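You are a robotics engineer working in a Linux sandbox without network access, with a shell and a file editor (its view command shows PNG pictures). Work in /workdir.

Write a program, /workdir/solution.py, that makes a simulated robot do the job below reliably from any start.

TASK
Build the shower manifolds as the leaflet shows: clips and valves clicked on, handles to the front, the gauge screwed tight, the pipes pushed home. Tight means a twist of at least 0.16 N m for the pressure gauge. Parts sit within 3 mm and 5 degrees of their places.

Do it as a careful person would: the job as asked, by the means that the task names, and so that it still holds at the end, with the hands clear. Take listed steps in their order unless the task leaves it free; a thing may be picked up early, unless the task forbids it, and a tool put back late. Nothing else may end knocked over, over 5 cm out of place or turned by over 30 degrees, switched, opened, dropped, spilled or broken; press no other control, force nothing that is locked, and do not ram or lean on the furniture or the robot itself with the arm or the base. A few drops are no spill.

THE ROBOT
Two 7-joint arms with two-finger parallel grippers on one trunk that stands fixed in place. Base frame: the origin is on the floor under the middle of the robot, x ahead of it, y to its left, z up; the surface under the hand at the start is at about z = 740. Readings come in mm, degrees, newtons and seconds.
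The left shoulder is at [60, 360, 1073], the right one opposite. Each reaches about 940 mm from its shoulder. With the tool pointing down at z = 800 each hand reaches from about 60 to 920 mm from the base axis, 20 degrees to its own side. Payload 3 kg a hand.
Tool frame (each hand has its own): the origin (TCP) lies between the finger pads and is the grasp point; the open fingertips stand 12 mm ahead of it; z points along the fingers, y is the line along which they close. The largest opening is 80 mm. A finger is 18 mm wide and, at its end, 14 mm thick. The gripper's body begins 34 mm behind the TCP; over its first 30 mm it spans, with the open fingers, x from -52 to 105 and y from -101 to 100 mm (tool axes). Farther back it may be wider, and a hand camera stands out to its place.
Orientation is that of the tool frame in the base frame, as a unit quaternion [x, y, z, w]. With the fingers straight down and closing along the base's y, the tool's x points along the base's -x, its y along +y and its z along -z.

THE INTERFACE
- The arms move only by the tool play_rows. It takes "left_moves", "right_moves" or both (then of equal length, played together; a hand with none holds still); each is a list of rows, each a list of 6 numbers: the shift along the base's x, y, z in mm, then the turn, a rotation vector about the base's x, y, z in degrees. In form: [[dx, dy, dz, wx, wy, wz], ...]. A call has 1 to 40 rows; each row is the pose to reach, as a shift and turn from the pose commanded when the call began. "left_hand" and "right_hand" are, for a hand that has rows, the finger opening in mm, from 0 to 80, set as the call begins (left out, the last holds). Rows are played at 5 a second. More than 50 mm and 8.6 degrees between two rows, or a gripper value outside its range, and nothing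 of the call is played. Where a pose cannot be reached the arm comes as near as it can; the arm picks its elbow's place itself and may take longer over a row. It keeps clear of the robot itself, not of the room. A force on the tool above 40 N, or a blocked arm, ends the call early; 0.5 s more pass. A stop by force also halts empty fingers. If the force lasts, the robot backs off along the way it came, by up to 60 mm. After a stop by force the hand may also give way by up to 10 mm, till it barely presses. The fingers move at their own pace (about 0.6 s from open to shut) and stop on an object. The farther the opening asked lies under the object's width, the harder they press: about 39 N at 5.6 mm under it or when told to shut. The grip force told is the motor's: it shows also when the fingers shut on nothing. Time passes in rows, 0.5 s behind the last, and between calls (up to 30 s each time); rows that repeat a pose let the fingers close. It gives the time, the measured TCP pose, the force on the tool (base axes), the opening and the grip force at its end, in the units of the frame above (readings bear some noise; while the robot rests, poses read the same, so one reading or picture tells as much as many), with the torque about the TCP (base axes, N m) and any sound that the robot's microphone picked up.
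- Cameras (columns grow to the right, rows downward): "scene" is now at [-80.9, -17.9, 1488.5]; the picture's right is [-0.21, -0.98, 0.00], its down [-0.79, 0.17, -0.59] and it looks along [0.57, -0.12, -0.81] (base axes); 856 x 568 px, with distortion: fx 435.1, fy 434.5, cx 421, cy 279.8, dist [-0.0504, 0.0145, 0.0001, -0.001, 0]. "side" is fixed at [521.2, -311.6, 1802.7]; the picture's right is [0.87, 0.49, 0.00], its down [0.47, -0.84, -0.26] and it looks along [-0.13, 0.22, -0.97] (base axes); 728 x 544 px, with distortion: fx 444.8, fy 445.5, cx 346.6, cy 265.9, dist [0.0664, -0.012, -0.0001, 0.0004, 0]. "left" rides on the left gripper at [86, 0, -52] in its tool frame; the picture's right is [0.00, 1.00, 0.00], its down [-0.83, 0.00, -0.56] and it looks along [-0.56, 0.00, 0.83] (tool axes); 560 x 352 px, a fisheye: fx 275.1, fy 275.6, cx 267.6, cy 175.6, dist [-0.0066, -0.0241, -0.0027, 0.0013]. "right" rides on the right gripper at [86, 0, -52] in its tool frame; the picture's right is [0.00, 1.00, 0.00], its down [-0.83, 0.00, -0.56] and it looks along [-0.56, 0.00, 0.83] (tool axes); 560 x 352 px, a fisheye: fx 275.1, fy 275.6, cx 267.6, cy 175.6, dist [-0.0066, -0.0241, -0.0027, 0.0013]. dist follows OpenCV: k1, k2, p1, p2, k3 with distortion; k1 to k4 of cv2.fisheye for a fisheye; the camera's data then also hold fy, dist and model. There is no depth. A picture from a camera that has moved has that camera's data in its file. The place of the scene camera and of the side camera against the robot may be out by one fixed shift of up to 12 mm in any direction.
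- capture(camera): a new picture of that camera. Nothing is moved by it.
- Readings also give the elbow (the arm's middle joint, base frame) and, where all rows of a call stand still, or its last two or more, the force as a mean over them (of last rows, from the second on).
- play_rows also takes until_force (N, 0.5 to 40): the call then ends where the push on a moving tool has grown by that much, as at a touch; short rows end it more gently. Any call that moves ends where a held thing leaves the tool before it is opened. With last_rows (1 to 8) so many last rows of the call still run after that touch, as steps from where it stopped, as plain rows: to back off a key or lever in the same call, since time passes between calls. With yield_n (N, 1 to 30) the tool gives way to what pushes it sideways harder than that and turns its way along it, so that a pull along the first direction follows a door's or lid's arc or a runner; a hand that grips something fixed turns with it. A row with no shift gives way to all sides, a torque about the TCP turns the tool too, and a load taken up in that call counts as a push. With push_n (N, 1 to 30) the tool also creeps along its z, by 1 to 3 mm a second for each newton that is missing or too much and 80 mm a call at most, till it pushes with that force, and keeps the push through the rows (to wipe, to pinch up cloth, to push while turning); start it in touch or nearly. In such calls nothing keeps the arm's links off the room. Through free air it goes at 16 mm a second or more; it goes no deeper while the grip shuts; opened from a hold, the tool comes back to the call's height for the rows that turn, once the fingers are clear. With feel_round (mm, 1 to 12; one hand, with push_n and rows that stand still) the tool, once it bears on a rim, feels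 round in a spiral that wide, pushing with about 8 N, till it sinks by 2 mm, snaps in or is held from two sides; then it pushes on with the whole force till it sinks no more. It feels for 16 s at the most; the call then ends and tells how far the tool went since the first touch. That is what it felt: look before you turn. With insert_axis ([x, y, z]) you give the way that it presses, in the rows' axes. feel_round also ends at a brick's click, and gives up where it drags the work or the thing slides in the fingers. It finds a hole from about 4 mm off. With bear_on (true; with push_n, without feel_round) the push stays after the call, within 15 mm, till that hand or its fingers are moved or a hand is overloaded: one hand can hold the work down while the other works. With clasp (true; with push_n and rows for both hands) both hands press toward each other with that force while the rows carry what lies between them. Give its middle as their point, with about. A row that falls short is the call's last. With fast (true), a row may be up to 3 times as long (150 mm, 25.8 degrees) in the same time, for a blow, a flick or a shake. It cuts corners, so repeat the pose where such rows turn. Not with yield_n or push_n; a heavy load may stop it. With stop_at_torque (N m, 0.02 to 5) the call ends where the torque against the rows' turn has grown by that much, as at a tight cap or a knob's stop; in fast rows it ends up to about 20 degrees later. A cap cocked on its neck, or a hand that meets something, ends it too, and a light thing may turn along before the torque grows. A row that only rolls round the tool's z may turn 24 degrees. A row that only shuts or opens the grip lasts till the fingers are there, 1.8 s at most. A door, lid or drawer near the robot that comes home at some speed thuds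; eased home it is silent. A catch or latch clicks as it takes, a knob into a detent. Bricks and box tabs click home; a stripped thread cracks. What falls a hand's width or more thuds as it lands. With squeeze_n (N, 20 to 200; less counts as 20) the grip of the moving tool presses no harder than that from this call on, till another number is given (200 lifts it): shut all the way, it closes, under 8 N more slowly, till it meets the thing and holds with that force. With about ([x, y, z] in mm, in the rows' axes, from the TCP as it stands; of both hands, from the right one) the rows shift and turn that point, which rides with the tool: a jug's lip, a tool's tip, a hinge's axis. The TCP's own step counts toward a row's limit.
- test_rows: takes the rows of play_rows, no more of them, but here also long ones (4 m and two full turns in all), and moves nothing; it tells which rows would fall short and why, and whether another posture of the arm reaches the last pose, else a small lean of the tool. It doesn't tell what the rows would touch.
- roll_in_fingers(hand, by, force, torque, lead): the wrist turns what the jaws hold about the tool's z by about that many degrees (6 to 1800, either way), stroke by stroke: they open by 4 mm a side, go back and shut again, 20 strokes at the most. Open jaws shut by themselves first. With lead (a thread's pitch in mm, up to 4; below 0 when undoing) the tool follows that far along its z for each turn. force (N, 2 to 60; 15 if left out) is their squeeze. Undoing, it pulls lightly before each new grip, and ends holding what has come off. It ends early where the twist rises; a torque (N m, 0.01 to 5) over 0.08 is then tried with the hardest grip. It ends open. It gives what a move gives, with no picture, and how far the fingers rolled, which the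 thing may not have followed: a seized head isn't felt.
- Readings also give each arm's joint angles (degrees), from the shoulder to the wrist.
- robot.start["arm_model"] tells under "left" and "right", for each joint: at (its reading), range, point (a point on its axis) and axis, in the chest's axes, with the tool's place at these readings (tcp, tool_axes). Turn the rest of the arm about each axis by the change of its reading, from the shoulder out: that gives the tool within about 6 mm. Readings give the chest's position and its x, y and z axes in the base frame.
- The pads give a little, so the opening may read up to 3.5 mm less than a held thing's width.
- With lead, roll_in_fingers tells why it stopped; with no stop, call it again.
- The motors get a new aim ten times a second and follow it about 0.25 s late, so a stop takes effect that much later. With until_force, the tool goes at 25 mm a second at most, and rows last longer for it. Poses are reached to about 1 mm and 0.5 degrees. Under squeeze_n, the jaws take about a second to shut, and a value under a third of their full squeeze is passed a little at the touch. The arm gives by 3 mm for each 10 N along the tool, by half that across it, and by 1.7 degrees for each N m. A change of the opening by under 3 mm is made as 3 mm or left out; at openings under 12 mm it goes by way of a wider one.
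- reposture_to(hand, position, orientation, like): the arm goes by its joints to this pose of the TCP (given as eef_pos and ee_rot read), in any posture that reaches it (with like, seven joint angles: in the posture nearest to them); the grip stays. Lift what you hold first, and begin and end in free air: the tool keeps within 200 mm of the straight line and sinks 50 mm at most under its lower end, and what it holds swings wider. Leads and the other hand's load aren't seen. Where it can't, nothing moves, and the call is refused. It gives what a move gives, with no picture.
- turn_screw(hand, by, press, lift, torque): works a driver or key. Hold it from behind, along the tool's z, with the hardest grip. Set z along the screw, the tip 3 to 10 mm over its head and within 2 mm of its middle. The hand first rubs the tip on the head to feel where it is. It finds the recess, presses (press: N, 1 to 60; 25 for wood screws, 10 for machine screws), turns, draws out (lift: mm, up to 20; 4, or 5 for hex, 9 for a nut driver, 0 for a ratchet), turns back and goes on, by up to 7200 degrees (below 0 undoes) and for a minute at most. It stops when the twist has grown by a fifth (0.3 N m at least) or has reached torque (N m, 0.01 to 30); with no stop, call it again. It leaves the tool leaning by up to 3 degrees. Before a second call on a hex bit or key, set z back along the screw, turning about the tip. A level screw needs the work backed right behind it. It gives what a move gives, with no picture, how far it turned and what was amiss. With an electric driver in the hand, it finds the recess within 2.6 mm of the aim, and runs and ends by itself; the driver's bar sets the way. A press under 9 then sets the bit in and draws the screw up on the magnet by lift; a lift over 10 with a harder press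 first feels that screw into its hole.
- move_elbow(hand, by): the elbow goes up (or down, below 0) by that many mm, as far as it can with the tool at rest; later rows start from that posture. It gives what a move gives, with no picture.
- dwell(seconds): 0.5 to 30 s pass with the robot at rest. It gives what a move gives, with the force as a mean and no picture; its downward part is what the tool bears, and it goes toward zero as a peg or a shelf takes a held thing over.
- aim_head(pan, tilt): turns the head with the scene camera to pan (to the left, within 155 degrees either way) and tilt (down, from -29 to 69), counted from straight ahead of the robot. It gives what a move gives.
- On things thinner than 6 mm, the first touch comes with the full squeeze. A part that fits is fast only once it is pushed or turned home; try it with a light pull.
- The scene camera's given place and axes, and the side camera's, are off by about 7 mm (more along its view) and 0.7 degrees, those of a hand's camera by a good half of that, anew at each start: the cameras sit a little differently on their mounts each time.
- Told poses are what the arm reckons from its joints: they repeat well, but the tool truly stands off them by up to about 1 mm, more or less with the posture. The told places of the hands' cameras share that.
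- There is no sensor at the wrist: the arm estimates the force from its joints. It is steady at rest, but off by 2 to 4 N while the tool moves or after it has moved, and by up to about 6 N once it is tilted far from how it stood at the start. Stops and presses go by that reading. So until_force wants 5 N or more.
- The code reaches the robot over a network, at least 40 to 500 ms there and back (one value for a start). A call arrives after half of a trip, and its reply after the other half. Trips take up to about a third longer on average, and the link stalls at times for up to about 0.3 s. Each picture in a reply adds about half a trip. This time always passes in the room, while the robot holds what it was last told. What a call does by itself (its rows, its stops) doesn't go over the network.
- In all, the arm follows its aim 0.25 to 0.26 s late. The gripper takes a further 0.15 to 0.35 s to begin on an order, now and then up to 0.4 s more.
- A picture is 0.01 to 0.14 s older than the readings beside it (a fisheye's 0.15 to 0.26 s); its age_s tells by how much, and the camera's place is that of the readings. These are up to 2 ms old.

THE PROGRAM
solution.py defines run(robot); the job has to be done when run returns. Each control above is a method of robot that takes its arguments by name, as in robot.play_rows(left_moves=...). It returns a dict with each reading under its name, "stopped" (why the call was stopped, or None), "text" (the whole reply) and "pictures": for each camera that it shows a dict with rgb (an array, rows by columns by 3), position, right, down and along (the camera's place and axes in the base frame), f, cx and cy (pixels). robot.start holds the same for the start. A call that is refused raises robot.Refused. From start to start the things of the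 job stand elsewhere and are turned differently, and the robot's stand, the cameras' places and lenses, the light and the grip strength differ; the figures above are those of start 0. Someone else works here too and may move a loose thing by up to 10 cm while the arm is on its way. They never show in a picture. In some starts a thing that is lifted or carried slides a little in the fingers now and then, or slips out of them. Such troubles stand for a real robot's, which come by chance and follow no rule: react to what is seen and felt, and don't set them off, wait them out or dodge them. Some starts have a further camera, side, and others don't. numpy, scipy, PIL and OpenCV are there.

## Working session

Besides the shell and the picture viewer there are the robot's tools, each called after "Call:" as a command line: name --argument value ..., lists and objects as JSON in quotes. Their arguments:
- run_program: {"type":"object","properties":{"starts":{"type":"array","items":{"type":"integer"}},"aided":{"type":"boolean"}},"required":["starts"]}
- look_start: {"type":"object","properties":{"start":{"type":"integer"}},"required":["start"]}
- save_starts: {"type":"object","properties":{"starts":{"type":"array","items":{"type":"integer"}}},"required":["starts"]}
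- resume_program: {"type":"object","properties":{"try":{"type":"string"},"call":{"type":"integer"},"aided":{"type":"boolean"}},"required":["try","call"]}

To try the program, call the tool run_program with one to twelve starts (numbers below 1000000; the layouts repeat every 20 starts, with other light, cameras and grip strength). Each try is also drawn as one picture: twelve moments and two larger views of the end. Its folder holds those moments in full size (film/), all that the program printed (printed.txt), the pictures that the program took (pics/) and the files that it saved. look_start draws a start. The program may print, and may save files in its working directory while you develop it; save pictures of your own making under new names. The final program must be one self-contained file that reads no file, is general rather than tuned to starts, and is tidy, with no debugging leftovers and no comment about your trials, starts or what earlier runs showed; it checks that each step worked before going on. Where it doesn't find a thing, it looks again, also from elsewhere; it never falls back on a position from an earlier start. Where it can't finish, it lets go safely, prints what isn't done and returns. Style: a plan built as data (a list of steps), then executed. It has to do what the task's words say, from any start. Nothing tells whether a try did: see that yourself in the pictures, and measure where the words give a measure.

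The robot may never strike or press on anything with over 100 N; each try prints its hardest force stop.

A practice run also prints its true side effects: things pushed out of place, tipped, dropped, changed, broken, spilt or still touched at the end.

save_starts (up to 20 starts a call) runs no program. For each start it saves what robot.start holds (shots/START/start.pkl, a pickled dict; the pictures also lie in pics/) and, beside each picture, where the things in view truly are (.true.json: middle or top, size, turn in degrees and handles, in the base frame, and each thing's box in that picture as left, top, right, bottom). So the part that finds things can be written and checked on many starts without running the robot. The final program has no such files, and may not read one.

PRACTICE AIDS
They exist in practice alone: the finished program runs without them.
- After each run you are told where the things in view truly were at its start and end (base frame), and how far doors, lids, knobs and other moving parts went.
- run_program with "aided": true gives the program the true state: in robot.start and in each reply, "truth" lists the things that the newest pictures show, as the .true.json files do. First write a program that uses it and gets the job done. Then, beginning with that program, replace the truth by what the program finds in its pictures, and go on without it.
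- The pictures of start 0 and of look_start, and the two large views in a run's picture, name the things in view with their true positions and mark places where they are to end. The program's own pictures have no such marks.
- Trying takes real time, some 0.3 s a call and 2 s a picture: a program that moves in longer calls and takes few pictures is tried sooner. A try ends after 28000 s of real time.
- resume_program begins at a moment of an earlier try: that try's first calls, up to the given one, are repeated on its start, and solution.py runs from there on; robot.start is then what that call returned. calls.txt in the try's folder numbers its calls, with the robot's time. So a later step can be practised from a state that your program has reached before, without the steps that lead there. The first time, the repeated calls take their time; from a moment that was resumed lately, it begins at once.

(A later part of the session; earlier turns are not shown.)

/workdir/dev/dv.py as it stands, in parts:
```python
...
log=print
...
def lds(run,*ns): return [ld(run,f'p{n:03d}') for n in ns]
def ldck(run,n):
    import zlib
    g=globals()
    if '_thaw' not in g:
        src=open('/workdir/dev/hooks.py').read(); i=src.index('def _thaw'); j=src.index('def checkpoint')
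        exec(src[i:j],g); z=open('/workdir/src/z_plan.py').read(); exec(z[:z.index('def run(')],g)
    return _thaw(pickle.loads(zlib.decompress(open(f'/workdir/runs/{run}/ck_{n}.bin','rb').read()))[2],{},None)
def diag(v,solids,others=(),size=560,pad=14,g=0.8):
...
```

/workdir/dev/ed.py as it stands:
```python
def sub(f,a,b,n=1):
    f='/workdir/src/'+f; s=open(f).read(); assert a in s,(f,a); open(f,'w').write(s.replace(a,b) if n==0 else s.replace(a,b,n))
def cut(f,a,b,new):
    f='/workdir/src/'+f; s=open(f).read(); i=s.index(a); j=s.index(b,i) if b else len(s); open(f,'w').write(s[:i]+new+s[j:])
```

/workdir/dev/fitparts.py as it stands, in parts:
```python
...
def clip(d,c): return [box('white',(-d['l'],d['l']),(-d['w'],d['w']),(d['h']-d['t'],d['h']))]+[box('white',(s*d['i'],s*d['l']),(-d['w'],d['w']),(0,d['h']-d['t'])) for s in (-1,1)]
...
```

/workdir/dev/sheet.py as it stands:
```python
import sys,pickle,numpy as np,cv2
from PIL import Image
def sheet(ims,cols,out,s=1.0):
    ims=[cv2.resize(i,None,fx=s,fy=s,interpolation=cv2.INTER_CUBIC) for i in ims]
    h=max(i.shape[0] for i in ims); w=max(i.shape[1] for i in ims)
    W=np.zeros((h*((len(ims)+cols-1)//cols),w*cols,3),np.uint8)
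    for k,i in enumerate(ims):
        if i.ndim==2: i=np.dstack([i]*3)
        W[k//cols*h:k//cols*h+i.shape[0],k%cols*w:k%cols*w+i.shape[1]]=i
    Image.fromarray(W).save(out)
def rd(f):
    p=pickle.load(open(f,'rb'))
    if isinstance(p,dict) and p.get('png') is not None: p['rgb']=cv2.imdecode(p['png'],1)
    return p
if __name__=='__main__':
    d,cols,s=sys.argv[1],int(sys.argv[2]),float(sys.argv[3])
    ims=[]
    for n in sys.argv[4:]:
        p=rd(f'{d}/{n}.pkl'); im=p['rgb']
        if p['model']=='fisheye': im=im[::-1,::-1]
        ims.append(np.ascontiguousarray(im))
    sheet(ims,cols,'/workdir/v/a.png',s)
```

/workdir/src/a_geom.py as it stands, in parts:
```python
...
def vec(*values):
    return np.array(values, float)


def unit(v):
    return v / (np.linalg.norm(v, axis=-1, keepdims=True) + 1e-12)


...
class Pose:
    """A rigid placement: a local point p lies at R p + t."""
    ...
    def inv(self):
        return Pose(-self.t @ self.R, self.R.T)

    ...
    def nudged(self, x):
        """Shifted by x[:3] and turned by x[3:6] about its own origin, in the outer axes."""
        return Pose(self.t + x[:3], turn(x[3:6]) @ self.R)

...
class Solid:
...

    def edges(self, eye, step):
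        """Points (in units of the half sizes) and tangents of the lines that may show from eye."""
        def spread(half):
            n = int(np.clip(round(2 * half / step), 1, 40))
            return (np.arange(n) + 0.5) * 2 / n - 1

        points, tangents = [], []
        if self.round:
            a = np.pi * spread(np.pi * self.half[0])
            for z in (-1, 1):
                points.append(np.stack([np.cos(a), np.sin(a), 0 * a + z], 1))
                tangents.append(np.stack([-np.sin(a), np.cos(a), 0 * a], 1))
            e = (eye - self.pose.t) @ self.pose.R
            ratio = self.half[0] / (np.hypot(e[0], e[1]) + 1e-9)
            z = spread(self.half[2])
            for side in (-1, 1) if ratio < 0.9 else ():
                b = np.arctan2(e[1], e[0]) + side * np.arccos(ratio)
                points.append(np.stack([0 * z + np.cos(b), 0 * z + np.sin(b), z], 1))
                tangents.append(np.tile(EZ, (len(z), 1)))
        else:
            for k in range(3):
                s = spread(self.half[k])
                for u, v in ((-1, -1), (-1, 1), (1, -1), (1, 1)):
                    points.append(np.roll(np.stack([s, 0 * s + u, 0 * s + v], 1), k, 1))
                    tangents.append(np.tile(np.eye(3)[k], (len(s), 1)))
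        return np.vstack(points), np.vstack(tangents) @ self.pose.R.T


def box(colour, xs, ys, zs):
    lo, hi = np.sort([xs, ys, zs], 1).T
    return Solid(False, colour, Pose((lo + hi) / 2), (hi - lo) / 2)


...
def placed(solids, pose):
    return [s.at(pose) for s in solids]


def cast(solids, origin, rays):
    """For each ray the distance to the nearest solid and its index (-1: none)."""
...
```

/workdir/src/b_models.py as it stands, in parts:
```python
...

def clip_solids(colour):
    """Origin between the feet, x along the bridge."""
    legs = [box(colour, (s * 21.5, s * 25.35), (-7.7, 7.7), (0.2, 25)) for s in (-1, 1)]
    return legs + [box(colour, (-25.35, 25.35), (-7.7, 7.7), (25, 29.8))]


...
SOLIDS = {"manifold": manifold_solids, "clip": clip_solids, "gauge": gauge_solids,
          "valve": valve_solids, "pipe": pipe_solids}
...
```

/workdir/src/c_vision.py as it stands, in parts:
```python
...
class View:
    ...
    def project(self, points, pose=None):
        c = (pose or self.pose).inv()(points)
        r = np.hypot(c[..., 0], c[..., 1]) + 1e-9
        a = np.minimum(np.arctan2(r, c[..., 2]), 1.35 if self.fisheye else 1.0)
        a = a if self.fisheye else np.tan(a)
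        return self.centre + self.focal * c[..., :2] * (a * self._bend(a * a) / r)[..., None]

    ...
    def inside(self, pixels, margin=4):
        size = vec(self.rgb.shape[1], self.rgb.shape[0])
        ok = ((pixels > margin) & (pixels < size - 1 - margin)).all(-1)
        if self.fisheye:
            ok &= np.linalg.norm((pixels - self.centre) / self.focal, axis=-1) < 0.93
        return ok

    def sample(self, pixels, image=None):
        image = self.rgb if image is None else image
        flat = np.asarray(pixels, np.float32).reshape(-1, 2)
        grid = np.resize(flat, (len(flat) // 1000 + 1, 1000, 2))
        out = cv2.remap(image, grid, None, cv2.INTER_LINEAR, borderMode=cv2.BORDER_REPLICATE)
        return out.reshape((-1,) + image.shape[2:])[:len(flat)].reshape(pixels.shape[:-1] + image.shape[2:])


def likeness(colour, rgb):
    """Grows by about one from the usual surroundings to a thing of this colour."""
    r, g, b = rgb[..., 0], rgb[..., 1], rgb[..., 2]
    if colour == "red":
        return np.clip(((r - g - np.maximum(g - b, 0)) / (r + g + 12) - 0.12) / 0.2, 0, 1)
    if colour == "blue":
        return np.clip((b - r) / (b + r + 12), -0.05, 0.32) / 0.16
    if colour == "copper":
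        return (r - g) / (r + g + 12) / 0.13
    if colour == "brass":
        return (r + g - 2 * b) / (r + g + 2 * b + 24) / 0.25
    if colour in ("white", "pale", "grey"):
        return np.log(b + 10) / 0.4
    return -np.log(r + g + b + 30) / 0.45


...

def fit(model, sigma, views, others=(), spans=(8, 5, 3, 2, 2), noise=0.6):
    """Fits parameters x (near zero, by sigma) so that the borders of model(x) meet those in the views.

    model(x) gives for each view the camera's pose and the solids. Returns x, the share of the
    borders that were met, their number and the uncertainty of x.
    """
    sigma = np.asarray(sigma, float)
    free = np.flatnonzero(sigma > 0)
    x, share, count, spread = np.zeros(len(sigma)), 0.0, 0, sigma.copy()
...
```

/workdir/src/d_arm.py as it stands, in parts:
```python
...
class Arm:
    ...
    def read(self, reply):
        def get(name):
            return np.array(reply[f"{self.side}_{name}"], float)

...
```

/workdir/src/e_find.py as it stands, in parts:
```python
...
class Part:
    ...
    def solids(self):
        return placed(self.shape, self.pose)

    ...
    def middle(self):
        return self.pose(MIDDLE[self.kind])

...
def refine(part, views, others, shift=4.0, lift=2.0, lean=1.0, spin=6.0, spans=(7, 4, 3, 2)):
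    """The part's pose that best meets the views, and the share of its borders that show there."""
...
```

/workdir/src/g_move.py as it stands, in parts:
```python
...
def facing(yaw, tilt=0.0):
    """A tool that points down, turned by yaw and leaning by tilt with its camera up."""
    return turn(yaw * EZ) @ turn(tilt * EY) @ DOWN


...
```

View /workdir/v/a.png

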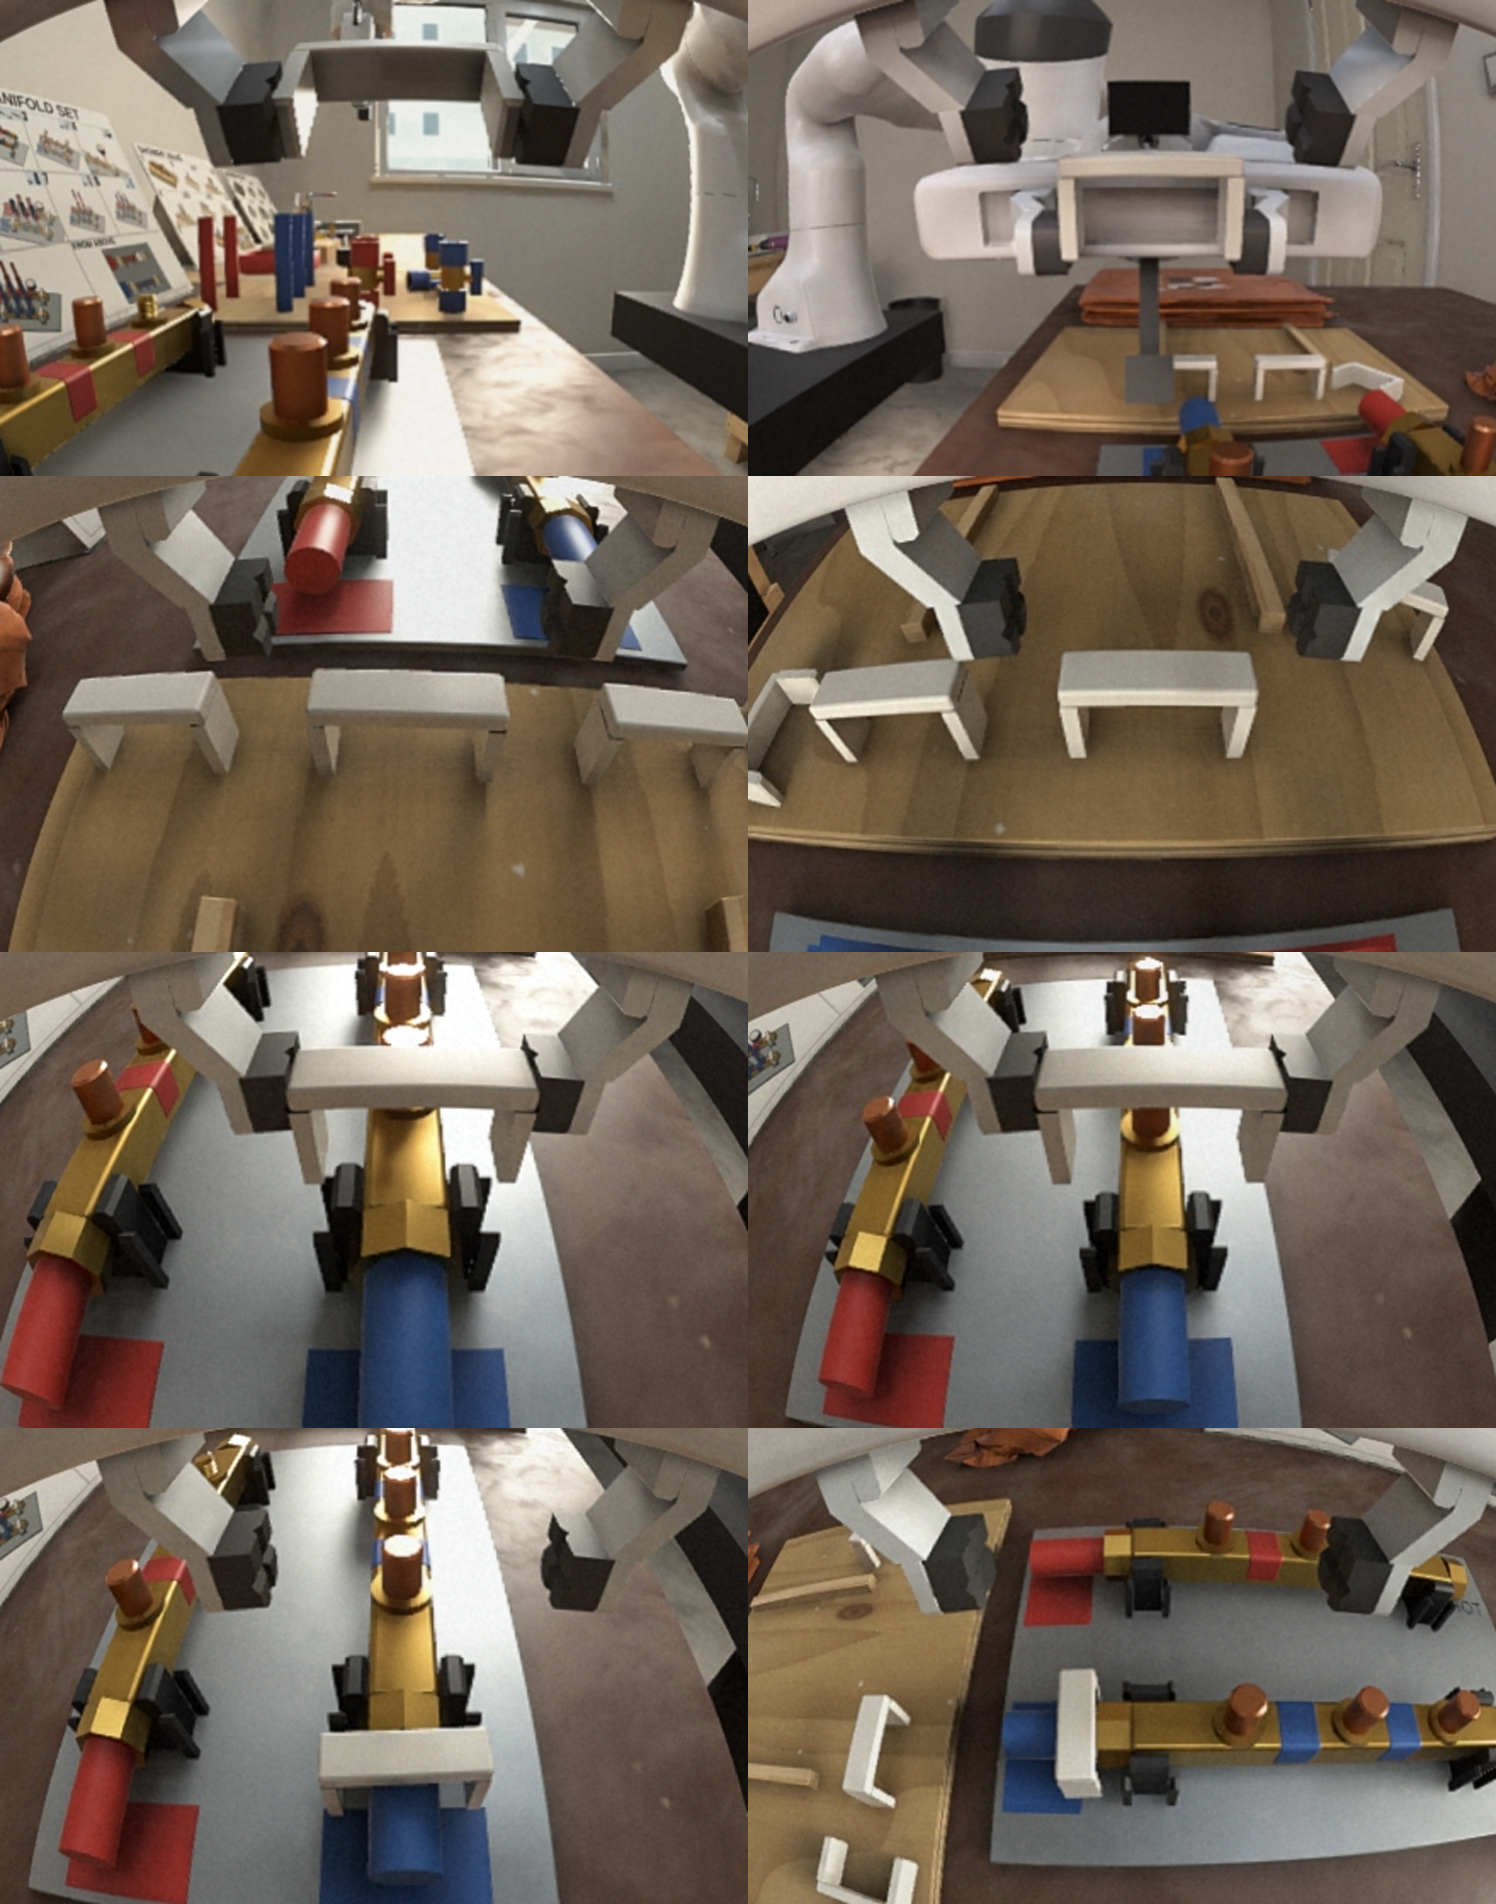

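```bash
cd /workdir && cp -r src /tmp/src_014 && cat > /tmp/e.py <<'EOF'
exec(open('/workdir/dev/ed.py').read())
sub('a_geom.py','''    def edges(self, eye, step):''','''    def normals(self, points):
        """The outward normals at points on a box."""
        q = (points - self.pose.t) @ self.pose.R / self.half
        return (np.sign(q) * (np.abs(q) == np.abs(q).max(1, keepdims=True))) @ self.pose.R.T

    def edges(self, eye, step):''')
sub('b_models.py','''def clip_solids(colour):
    """Origin between the feet, x along the bridge."""
    legs = [box(colour, (s * 21.5, s * 25.35), (-7.7, 7.7), (0.2, 25)) for s in (-1, 1)]
    return legs + [box(colour, (-25.35, 25.35), (-7.7, 7.7), (25, 29.8))]
''','''def clip_solids(_colour):
    """Origin between the feet, x along the bridge."""
    legs = [box("pale", (s * 21.5, s * 25.35), (-7.7, 7.7), (0.2, 25)) for s in (-1, 1)]
    return legs + [box("pale", (-25.35, 25.35), (-7.7, 7.7), (25, 29.8))]
''')
cut('c_vision.py','    if colour in ("white", "pale", "grey"):','def fit(','''    if colour in ("white", "grey"):
        return np.log(b + 10) / 0.4
    return -np.log(r + g + b + 30) / 0.45


def contrast(inner, inside, outside):
    """How clearly pairs of samples show borders of these colours, from 0 to 1. A pale face may be lighter or darker."""
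    step = np.zeros(inside.shape[:-1])
    for colour in set(inner):
        a, b = inside[inner == colour], outside[inner == colour]
        if colour == "pale":
            change = np.log((a + 15) / (b + 15))
            step[inner == colour] = np.hypot(change.mean(-1) / PL, (change[..., 2] - change[..., 0]) / PC)
        else:
            step[inner == colour] = likeness(colour, a) - likeness(colour, b)
    return np.clip(step, 0, 1)


PL, PC = 0.25, 0.2
RANK = {"hole": 9, "red": 8, "blue": 8, "black": 7, "pale": 6, "white": 6, "copper": 5, "grey": 3, "brass": 2}


def outline(view, solids, others, pose, step=3.5):
    """The visible borders of colours and of pale faces: (solid, point on it, pixel, outward normal, colour inside)."""
    parts = []
    for i, s in enumerate(solids):
        if s.colour in RANK:
            u, tangent = s.edges(pose.t, step * np.linalg.norm(s.pose.t - pose.t) / view.focal[0])
            parts.append((np.full(len(u), i), u, s.pose(u * s.half), tangent))
    index, u, points, tangent = (np.concatenate(column) for column in zip(*parts))
    pixels = view.project(points, pose)
    along = view.project(points + 0.2 * tangent, pose) - pixels
    normal = unit(along)[:, ::-1] * vec(1, -1)
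    offsets = vec(-2.2, -0.25, 0.25, 2.2)
    rays = view.rays(pixels[:, None] + offsets[:, None] * normal[:, None]) @ view.pose.R @ pose.R.T
    everything = solids + others
    depth, hit = (a.reshape(-1, 4) for a in cast(everything, pose.t, rays.reshape(-1, 3)))
    colours = np.array([s.colour for s in everything] + [""])[hit]
    rank = np.array([RANK.get(s.colour, 0.0) for s in everything] + [0.0])[hit]
    for i in np.unique(hit[colours == "pale"]):
        faces = everything[i].normals(pose.t + rays[hit == i] * depth[hit == i][:, None])
        rank[hit == i] += (faces @ vec(0.05, 0.11, 0.5)).round(3)
    same = (colours[:, :-1] == colours[:, 1:]) & (rank[:, :-1] == rank[:, 1:])
    flip = rank[:, 2] > rank[:, 1]
    normal[flip] *= -1
    inner = np.where(flip, colours[:, 2], colours[:, 1])
    distance = np.linalg.norm(points - pose.t, axis=1)
    keep = view.inside(pixels) & ~same[:, 1] & (colours != "unseen").all(1)
    keep &= np.where(inner == "pale", np.where(flip, same[:, 2], same[:, 0]), same[:, 0] & same[:, 2])
    keep &= ((hit[:, 1] == index) | (hit[:, 2] == index)) & (depth[:, 1:3].min(1) > distance - 4)
    keep &= ~((hit >= len(solids)) & (depth < distance[:, None] - 4)).any(1)
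    inner = np.where((inner == "white") & (colours == "grey").any(1), "pale", inner)
    return index[keep], u[keep], pixels[keep], normal[keep], inner[keep]


def find_borders(view, pixels, normal, inner, span):
    """How far along each normal the border truly lies, and how clearly it shows."""
    t = np.arange(-span - 2.5, span + 2.51, 0.5)
    line = pixels[:, None] + t[:, None] * normal[:, None]
    side = normal[:, None, ::-1] * vec(1, -1)
    profile = (view.sample(line - side) + view.sample(line) + view.sample(line + side)) / 3
    step = contrast(inner, profile[:, 2:-8], profile[:, 8:-2])
    slope = np.linalg.norm(profile[:, 4:-6] - profile[:, 6:-4], axis=2)
    best = np.argmax(step * np.sqrt(slope) * np.exp(-0.5 * (t[5:-5] / span) ** 2), 1)
    rows = np.arange(len(pixels))
    window = profile[rows[:, None], best[:, None] + np.arange(11)]
    change = window[:, :3].mean(1) - window[:, -3:].mean(1)
    fall = np.maximum(((window[:, :-1] - window[:, 1:]) * unit(change)[:, None]).sum(2), 0)
    fall = np.maximum(fall - 0.3 * fall.max(1, keepdims=True), 0)
    offset = t[5:-5][best] + fall @ (np.arange(10) * 0.5 - 2.25) / (fall.sum(1) + 1e-6)
    return offset, np.clip(step[rows, best] * 2 - 0.3, 0, 1) * np.clip(np.linalg.norm(change, axis=1) / 25, 0, 1)


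''')
EOF
python3 /tmp/e.py; cat > /tmp/t.py <<'EOF'
exec(open('/workdir/dev/dv.py').read())
run='014_start35'
crew=ldck(run,4); b=crew.bench
for p in b.parts(): p.shape=SOLIDS[p.kind](p.colour)
clips=[p for p in b.loose if p.kind=='clip']
ims=[]
for n,c in ((26,2),(26,3),(14,2),(15,2),(16,2),(14,0),(15,0),(30,1),(27,2)):
    v=lds(run,n)[0]; p=clips[c]
    pose,share=refine(p,[v],b.solids(p),shift=3,lift=0.4,lean=0.4,spin=3)
    print(n,c,share)
    ims.append(diag(v,placed(p.shape,pose),b.solids(p)))
sheet(ims,3,'/workdir/v/a.png')
EOF
python3 /tmp/t.py
```

```text
26 2 0.6069868995633187
26 3 0.72
14 2 0.9787234042553191
15 2 0.8636363636363636
16 2 0.8717948717948718
14 0 0.9342105263157895
15 0 0.8354430379746836
30 1 0.6666666666666666
27 2 1.0
```

View /workdir/v/a.png

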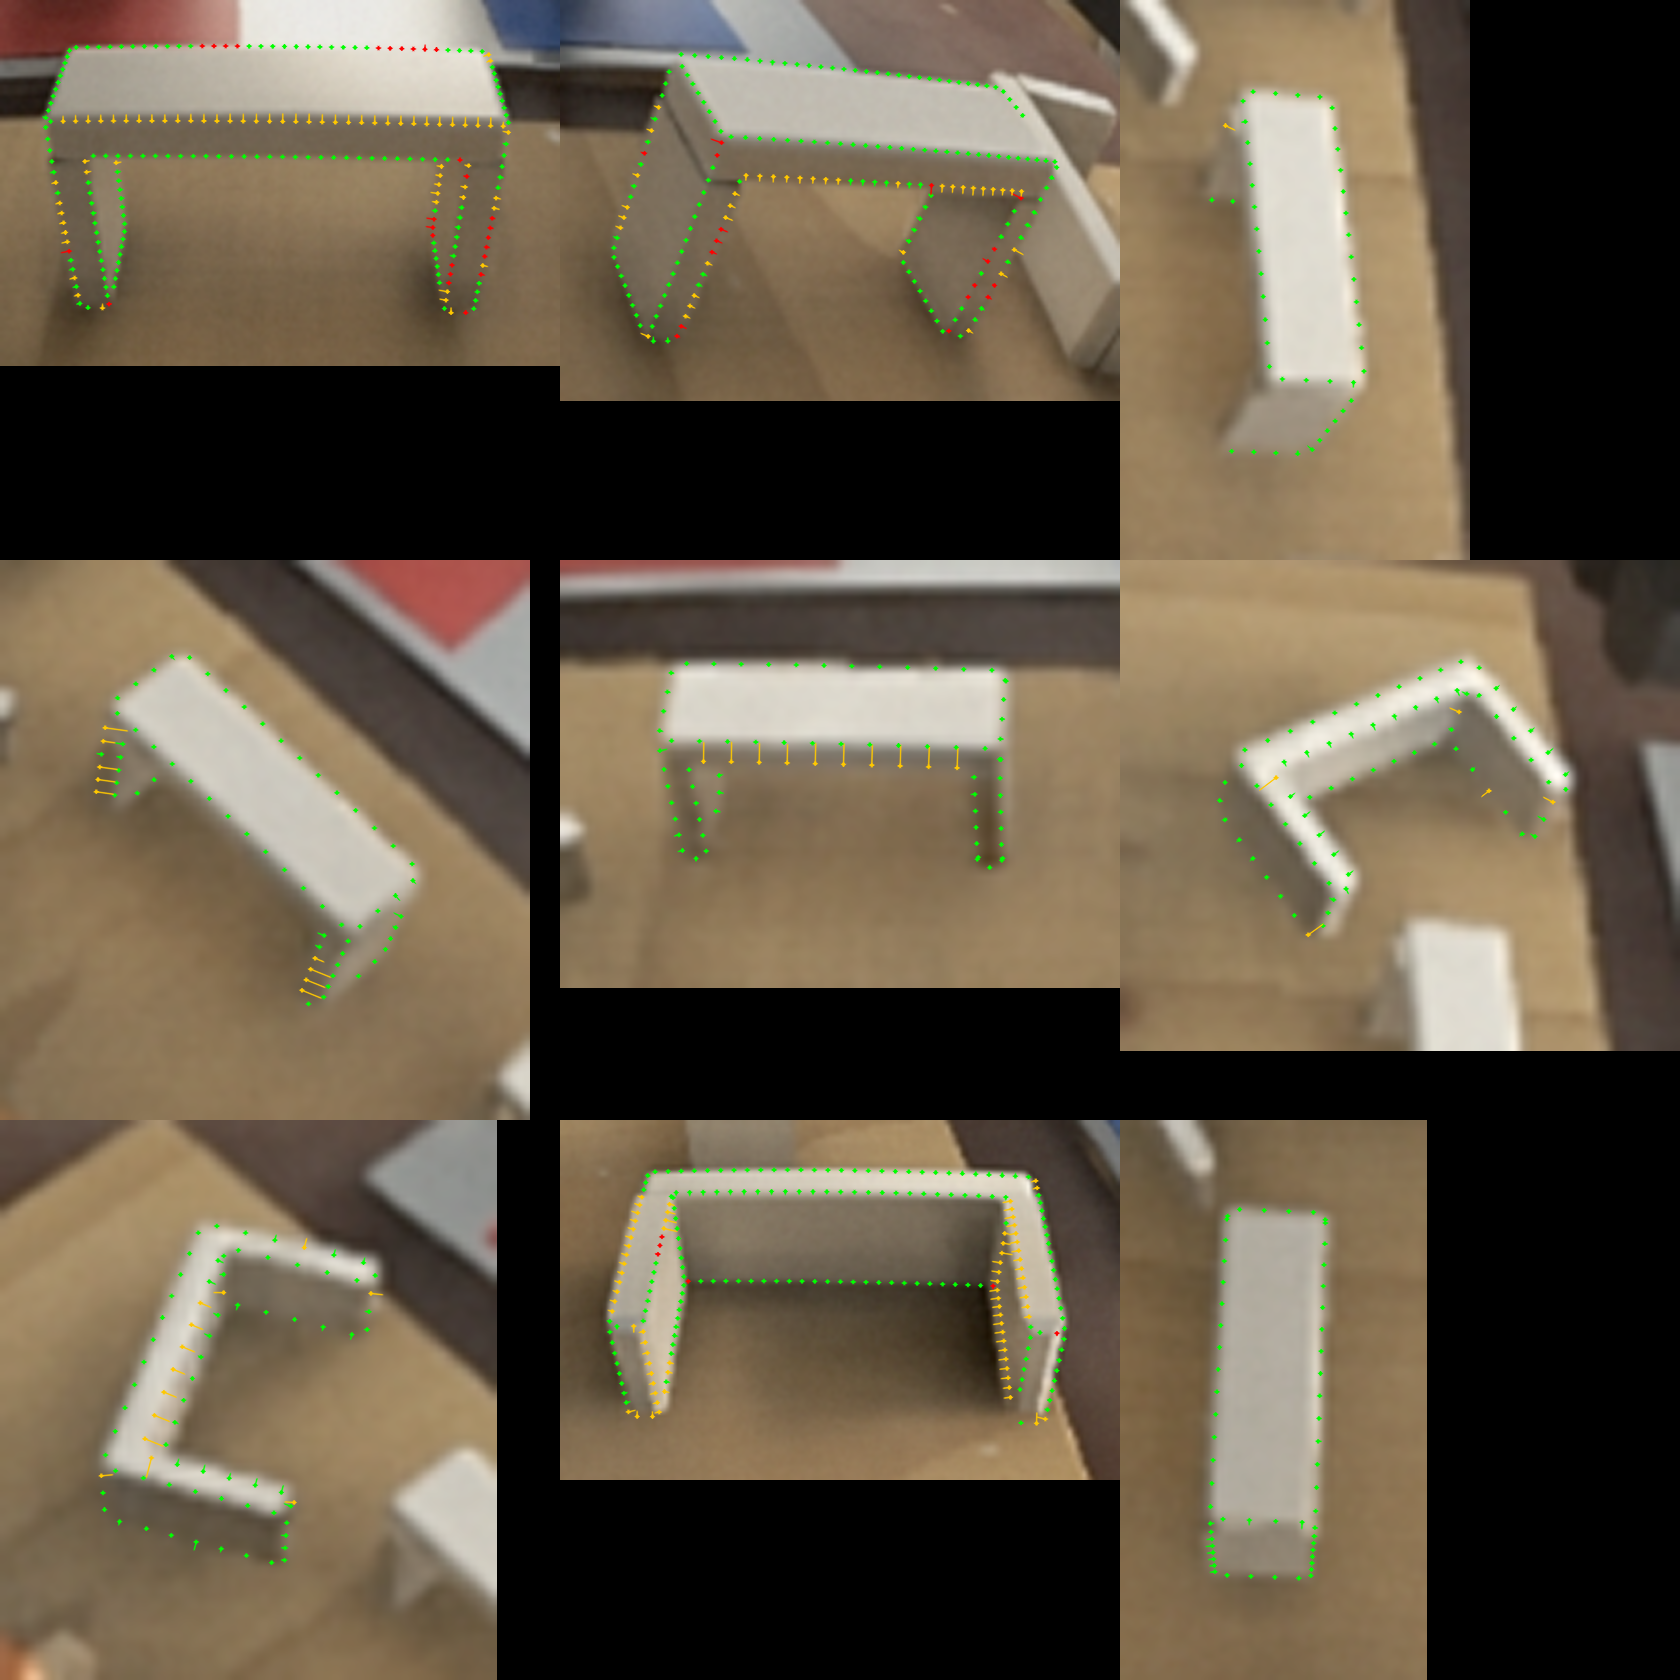

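```bash
cd /workdir && cat > /tmp/t.py <<'EOF'
exec(open('/workdir/dev/dv.py').read())
def shape(d):
    legs=[box("pale",(s*(21.5+d[0]),s*(25.35+d[1])),(-7.7-d[2],7.7+d[2]),(0.2+d[3],25+d[4])) for s in (-1,1)]
    return legs+[box("pale",(-25.35-d[5],25.35+d[5]),(-7.7-d[2],7.7+d[2]),(25+d[4],29.8))]
views=[];poses=[]
def add(run,n,pose,b,p=None):
    v=lds(run,n)[0]; q=Part('clip','white',pose)
    pose,share=refine(q,[v],[],shift=3,lift=0.4,lean=0.4,spin=3); print(run,n,round(share,2),pose.t)
    views.append(v); poses.append(pose)
b=ldck('014_start35',4).bench; clips=[p for p in b.loose if p.kind=='clip']
add('014_start35',26,clips[2].pose,b); add('014_start35',30,clips[1].pose,b)
b=ldck('014_start24',4).bench; clips=[p for p in b.loose if p.kind=='clip']
for c in clips: print(c.middle)
near=lambda x:min(clips,key=lambda c:abs(c.middle[0]-x)).pose
add('014_start24',26,near(519),b); add('014_start24',38,near(519),b); add('014_start24',34,near(439),b); add('014_start24',47,near(439),b)
for run,n in (('014_start24',39),('014_start24',40),('014_start24',48),('014_start24',49)):
    v=lds(run,n)[0]; add(run,n,v.tool@Pose((0,0,28),facing(90)).inv(),b)
def model(x):
    sh=shape(x[:6])
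    return [(v.pose,placed(sh,p.nudged(d))) for v,p,d in zip(views,poses,x[6:].reshape(-1,6))]
x,share,count,spread=fit(model,[0.5]*6+[1,1,0.5,0.3,0.3,1]*len(views),views,spans=(3,2,2,2))
print(x[:6],spread[:6],share,count); print(x[6:].reshape(-1,6))
ims=[diag(v,s) for v,(_,s) in zip(views,model(x))]
sheet([ims[i] for i in (0,1,2,3,6,7)],3,'/workdir/v/a.png')
EOF
python3 /tmp/t.py
```

```text
014_start35 26 0.63 [571.64 167.57 751.09]
014_start35 30 0.67 [413.97 168.61 759.61]
[599.16 269.24 769.61]
[371.52 274.79 759.58]
[518.89 270.19 769.6 ]
[439.08 270.94 768.21]
014_start24 26 0.66 [519.47 271.22 750.9 ]
014_start24 38 0.66 [518.92 271.23 751.07]
014_start24 34 0.58 [439.69 270.58 750.3 ]
014_start24 47 0.78 [438.99 272.19 750.37]
014_start24 39 0.58 [445.05 134.56 794.67]
014_start24 40 0.59 [445.53 148.19 826.02]
014_start24 48 0.46 [444.93 133.   794.33]
014_start24 49 0.53 [445.3  150.15 826.87]
[-0.29  0.59 -0.41  0.3  -1.12 -0.06] [0.05 0.06 0.04 0.16 0.06 0.07] 0.8514750762970499 1966
[[ 0.08 -0.37  0.23  0.24  0.02  0.34]
 [ 1.36 -0.07 -0.28 -0.06  0.14  0.45]
 [ 0.21 -0.09  0.06  0.11 -0.01 -0.44]
 [ 0.33  0.44 -0.06 -0.19 -0.13 -0.21]
 [ 0.01 -0.02  0.41  0.15  0.03  0.06]
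 [ 0.14  0.29 -0.12  0.3  -0.05  0.34]
 [ 0.06  0.97  0.42 -0.07  0.08 -0.18]
 [ 0.05  1.06  0.55 -0.06  0.1  -0.17]
 [ 0.23 -0.57 -0.18  0.13 -0.   -1.72]
 [ 0.26 -0.54 -0.16  0.17 -0.01 -1.55]]
```

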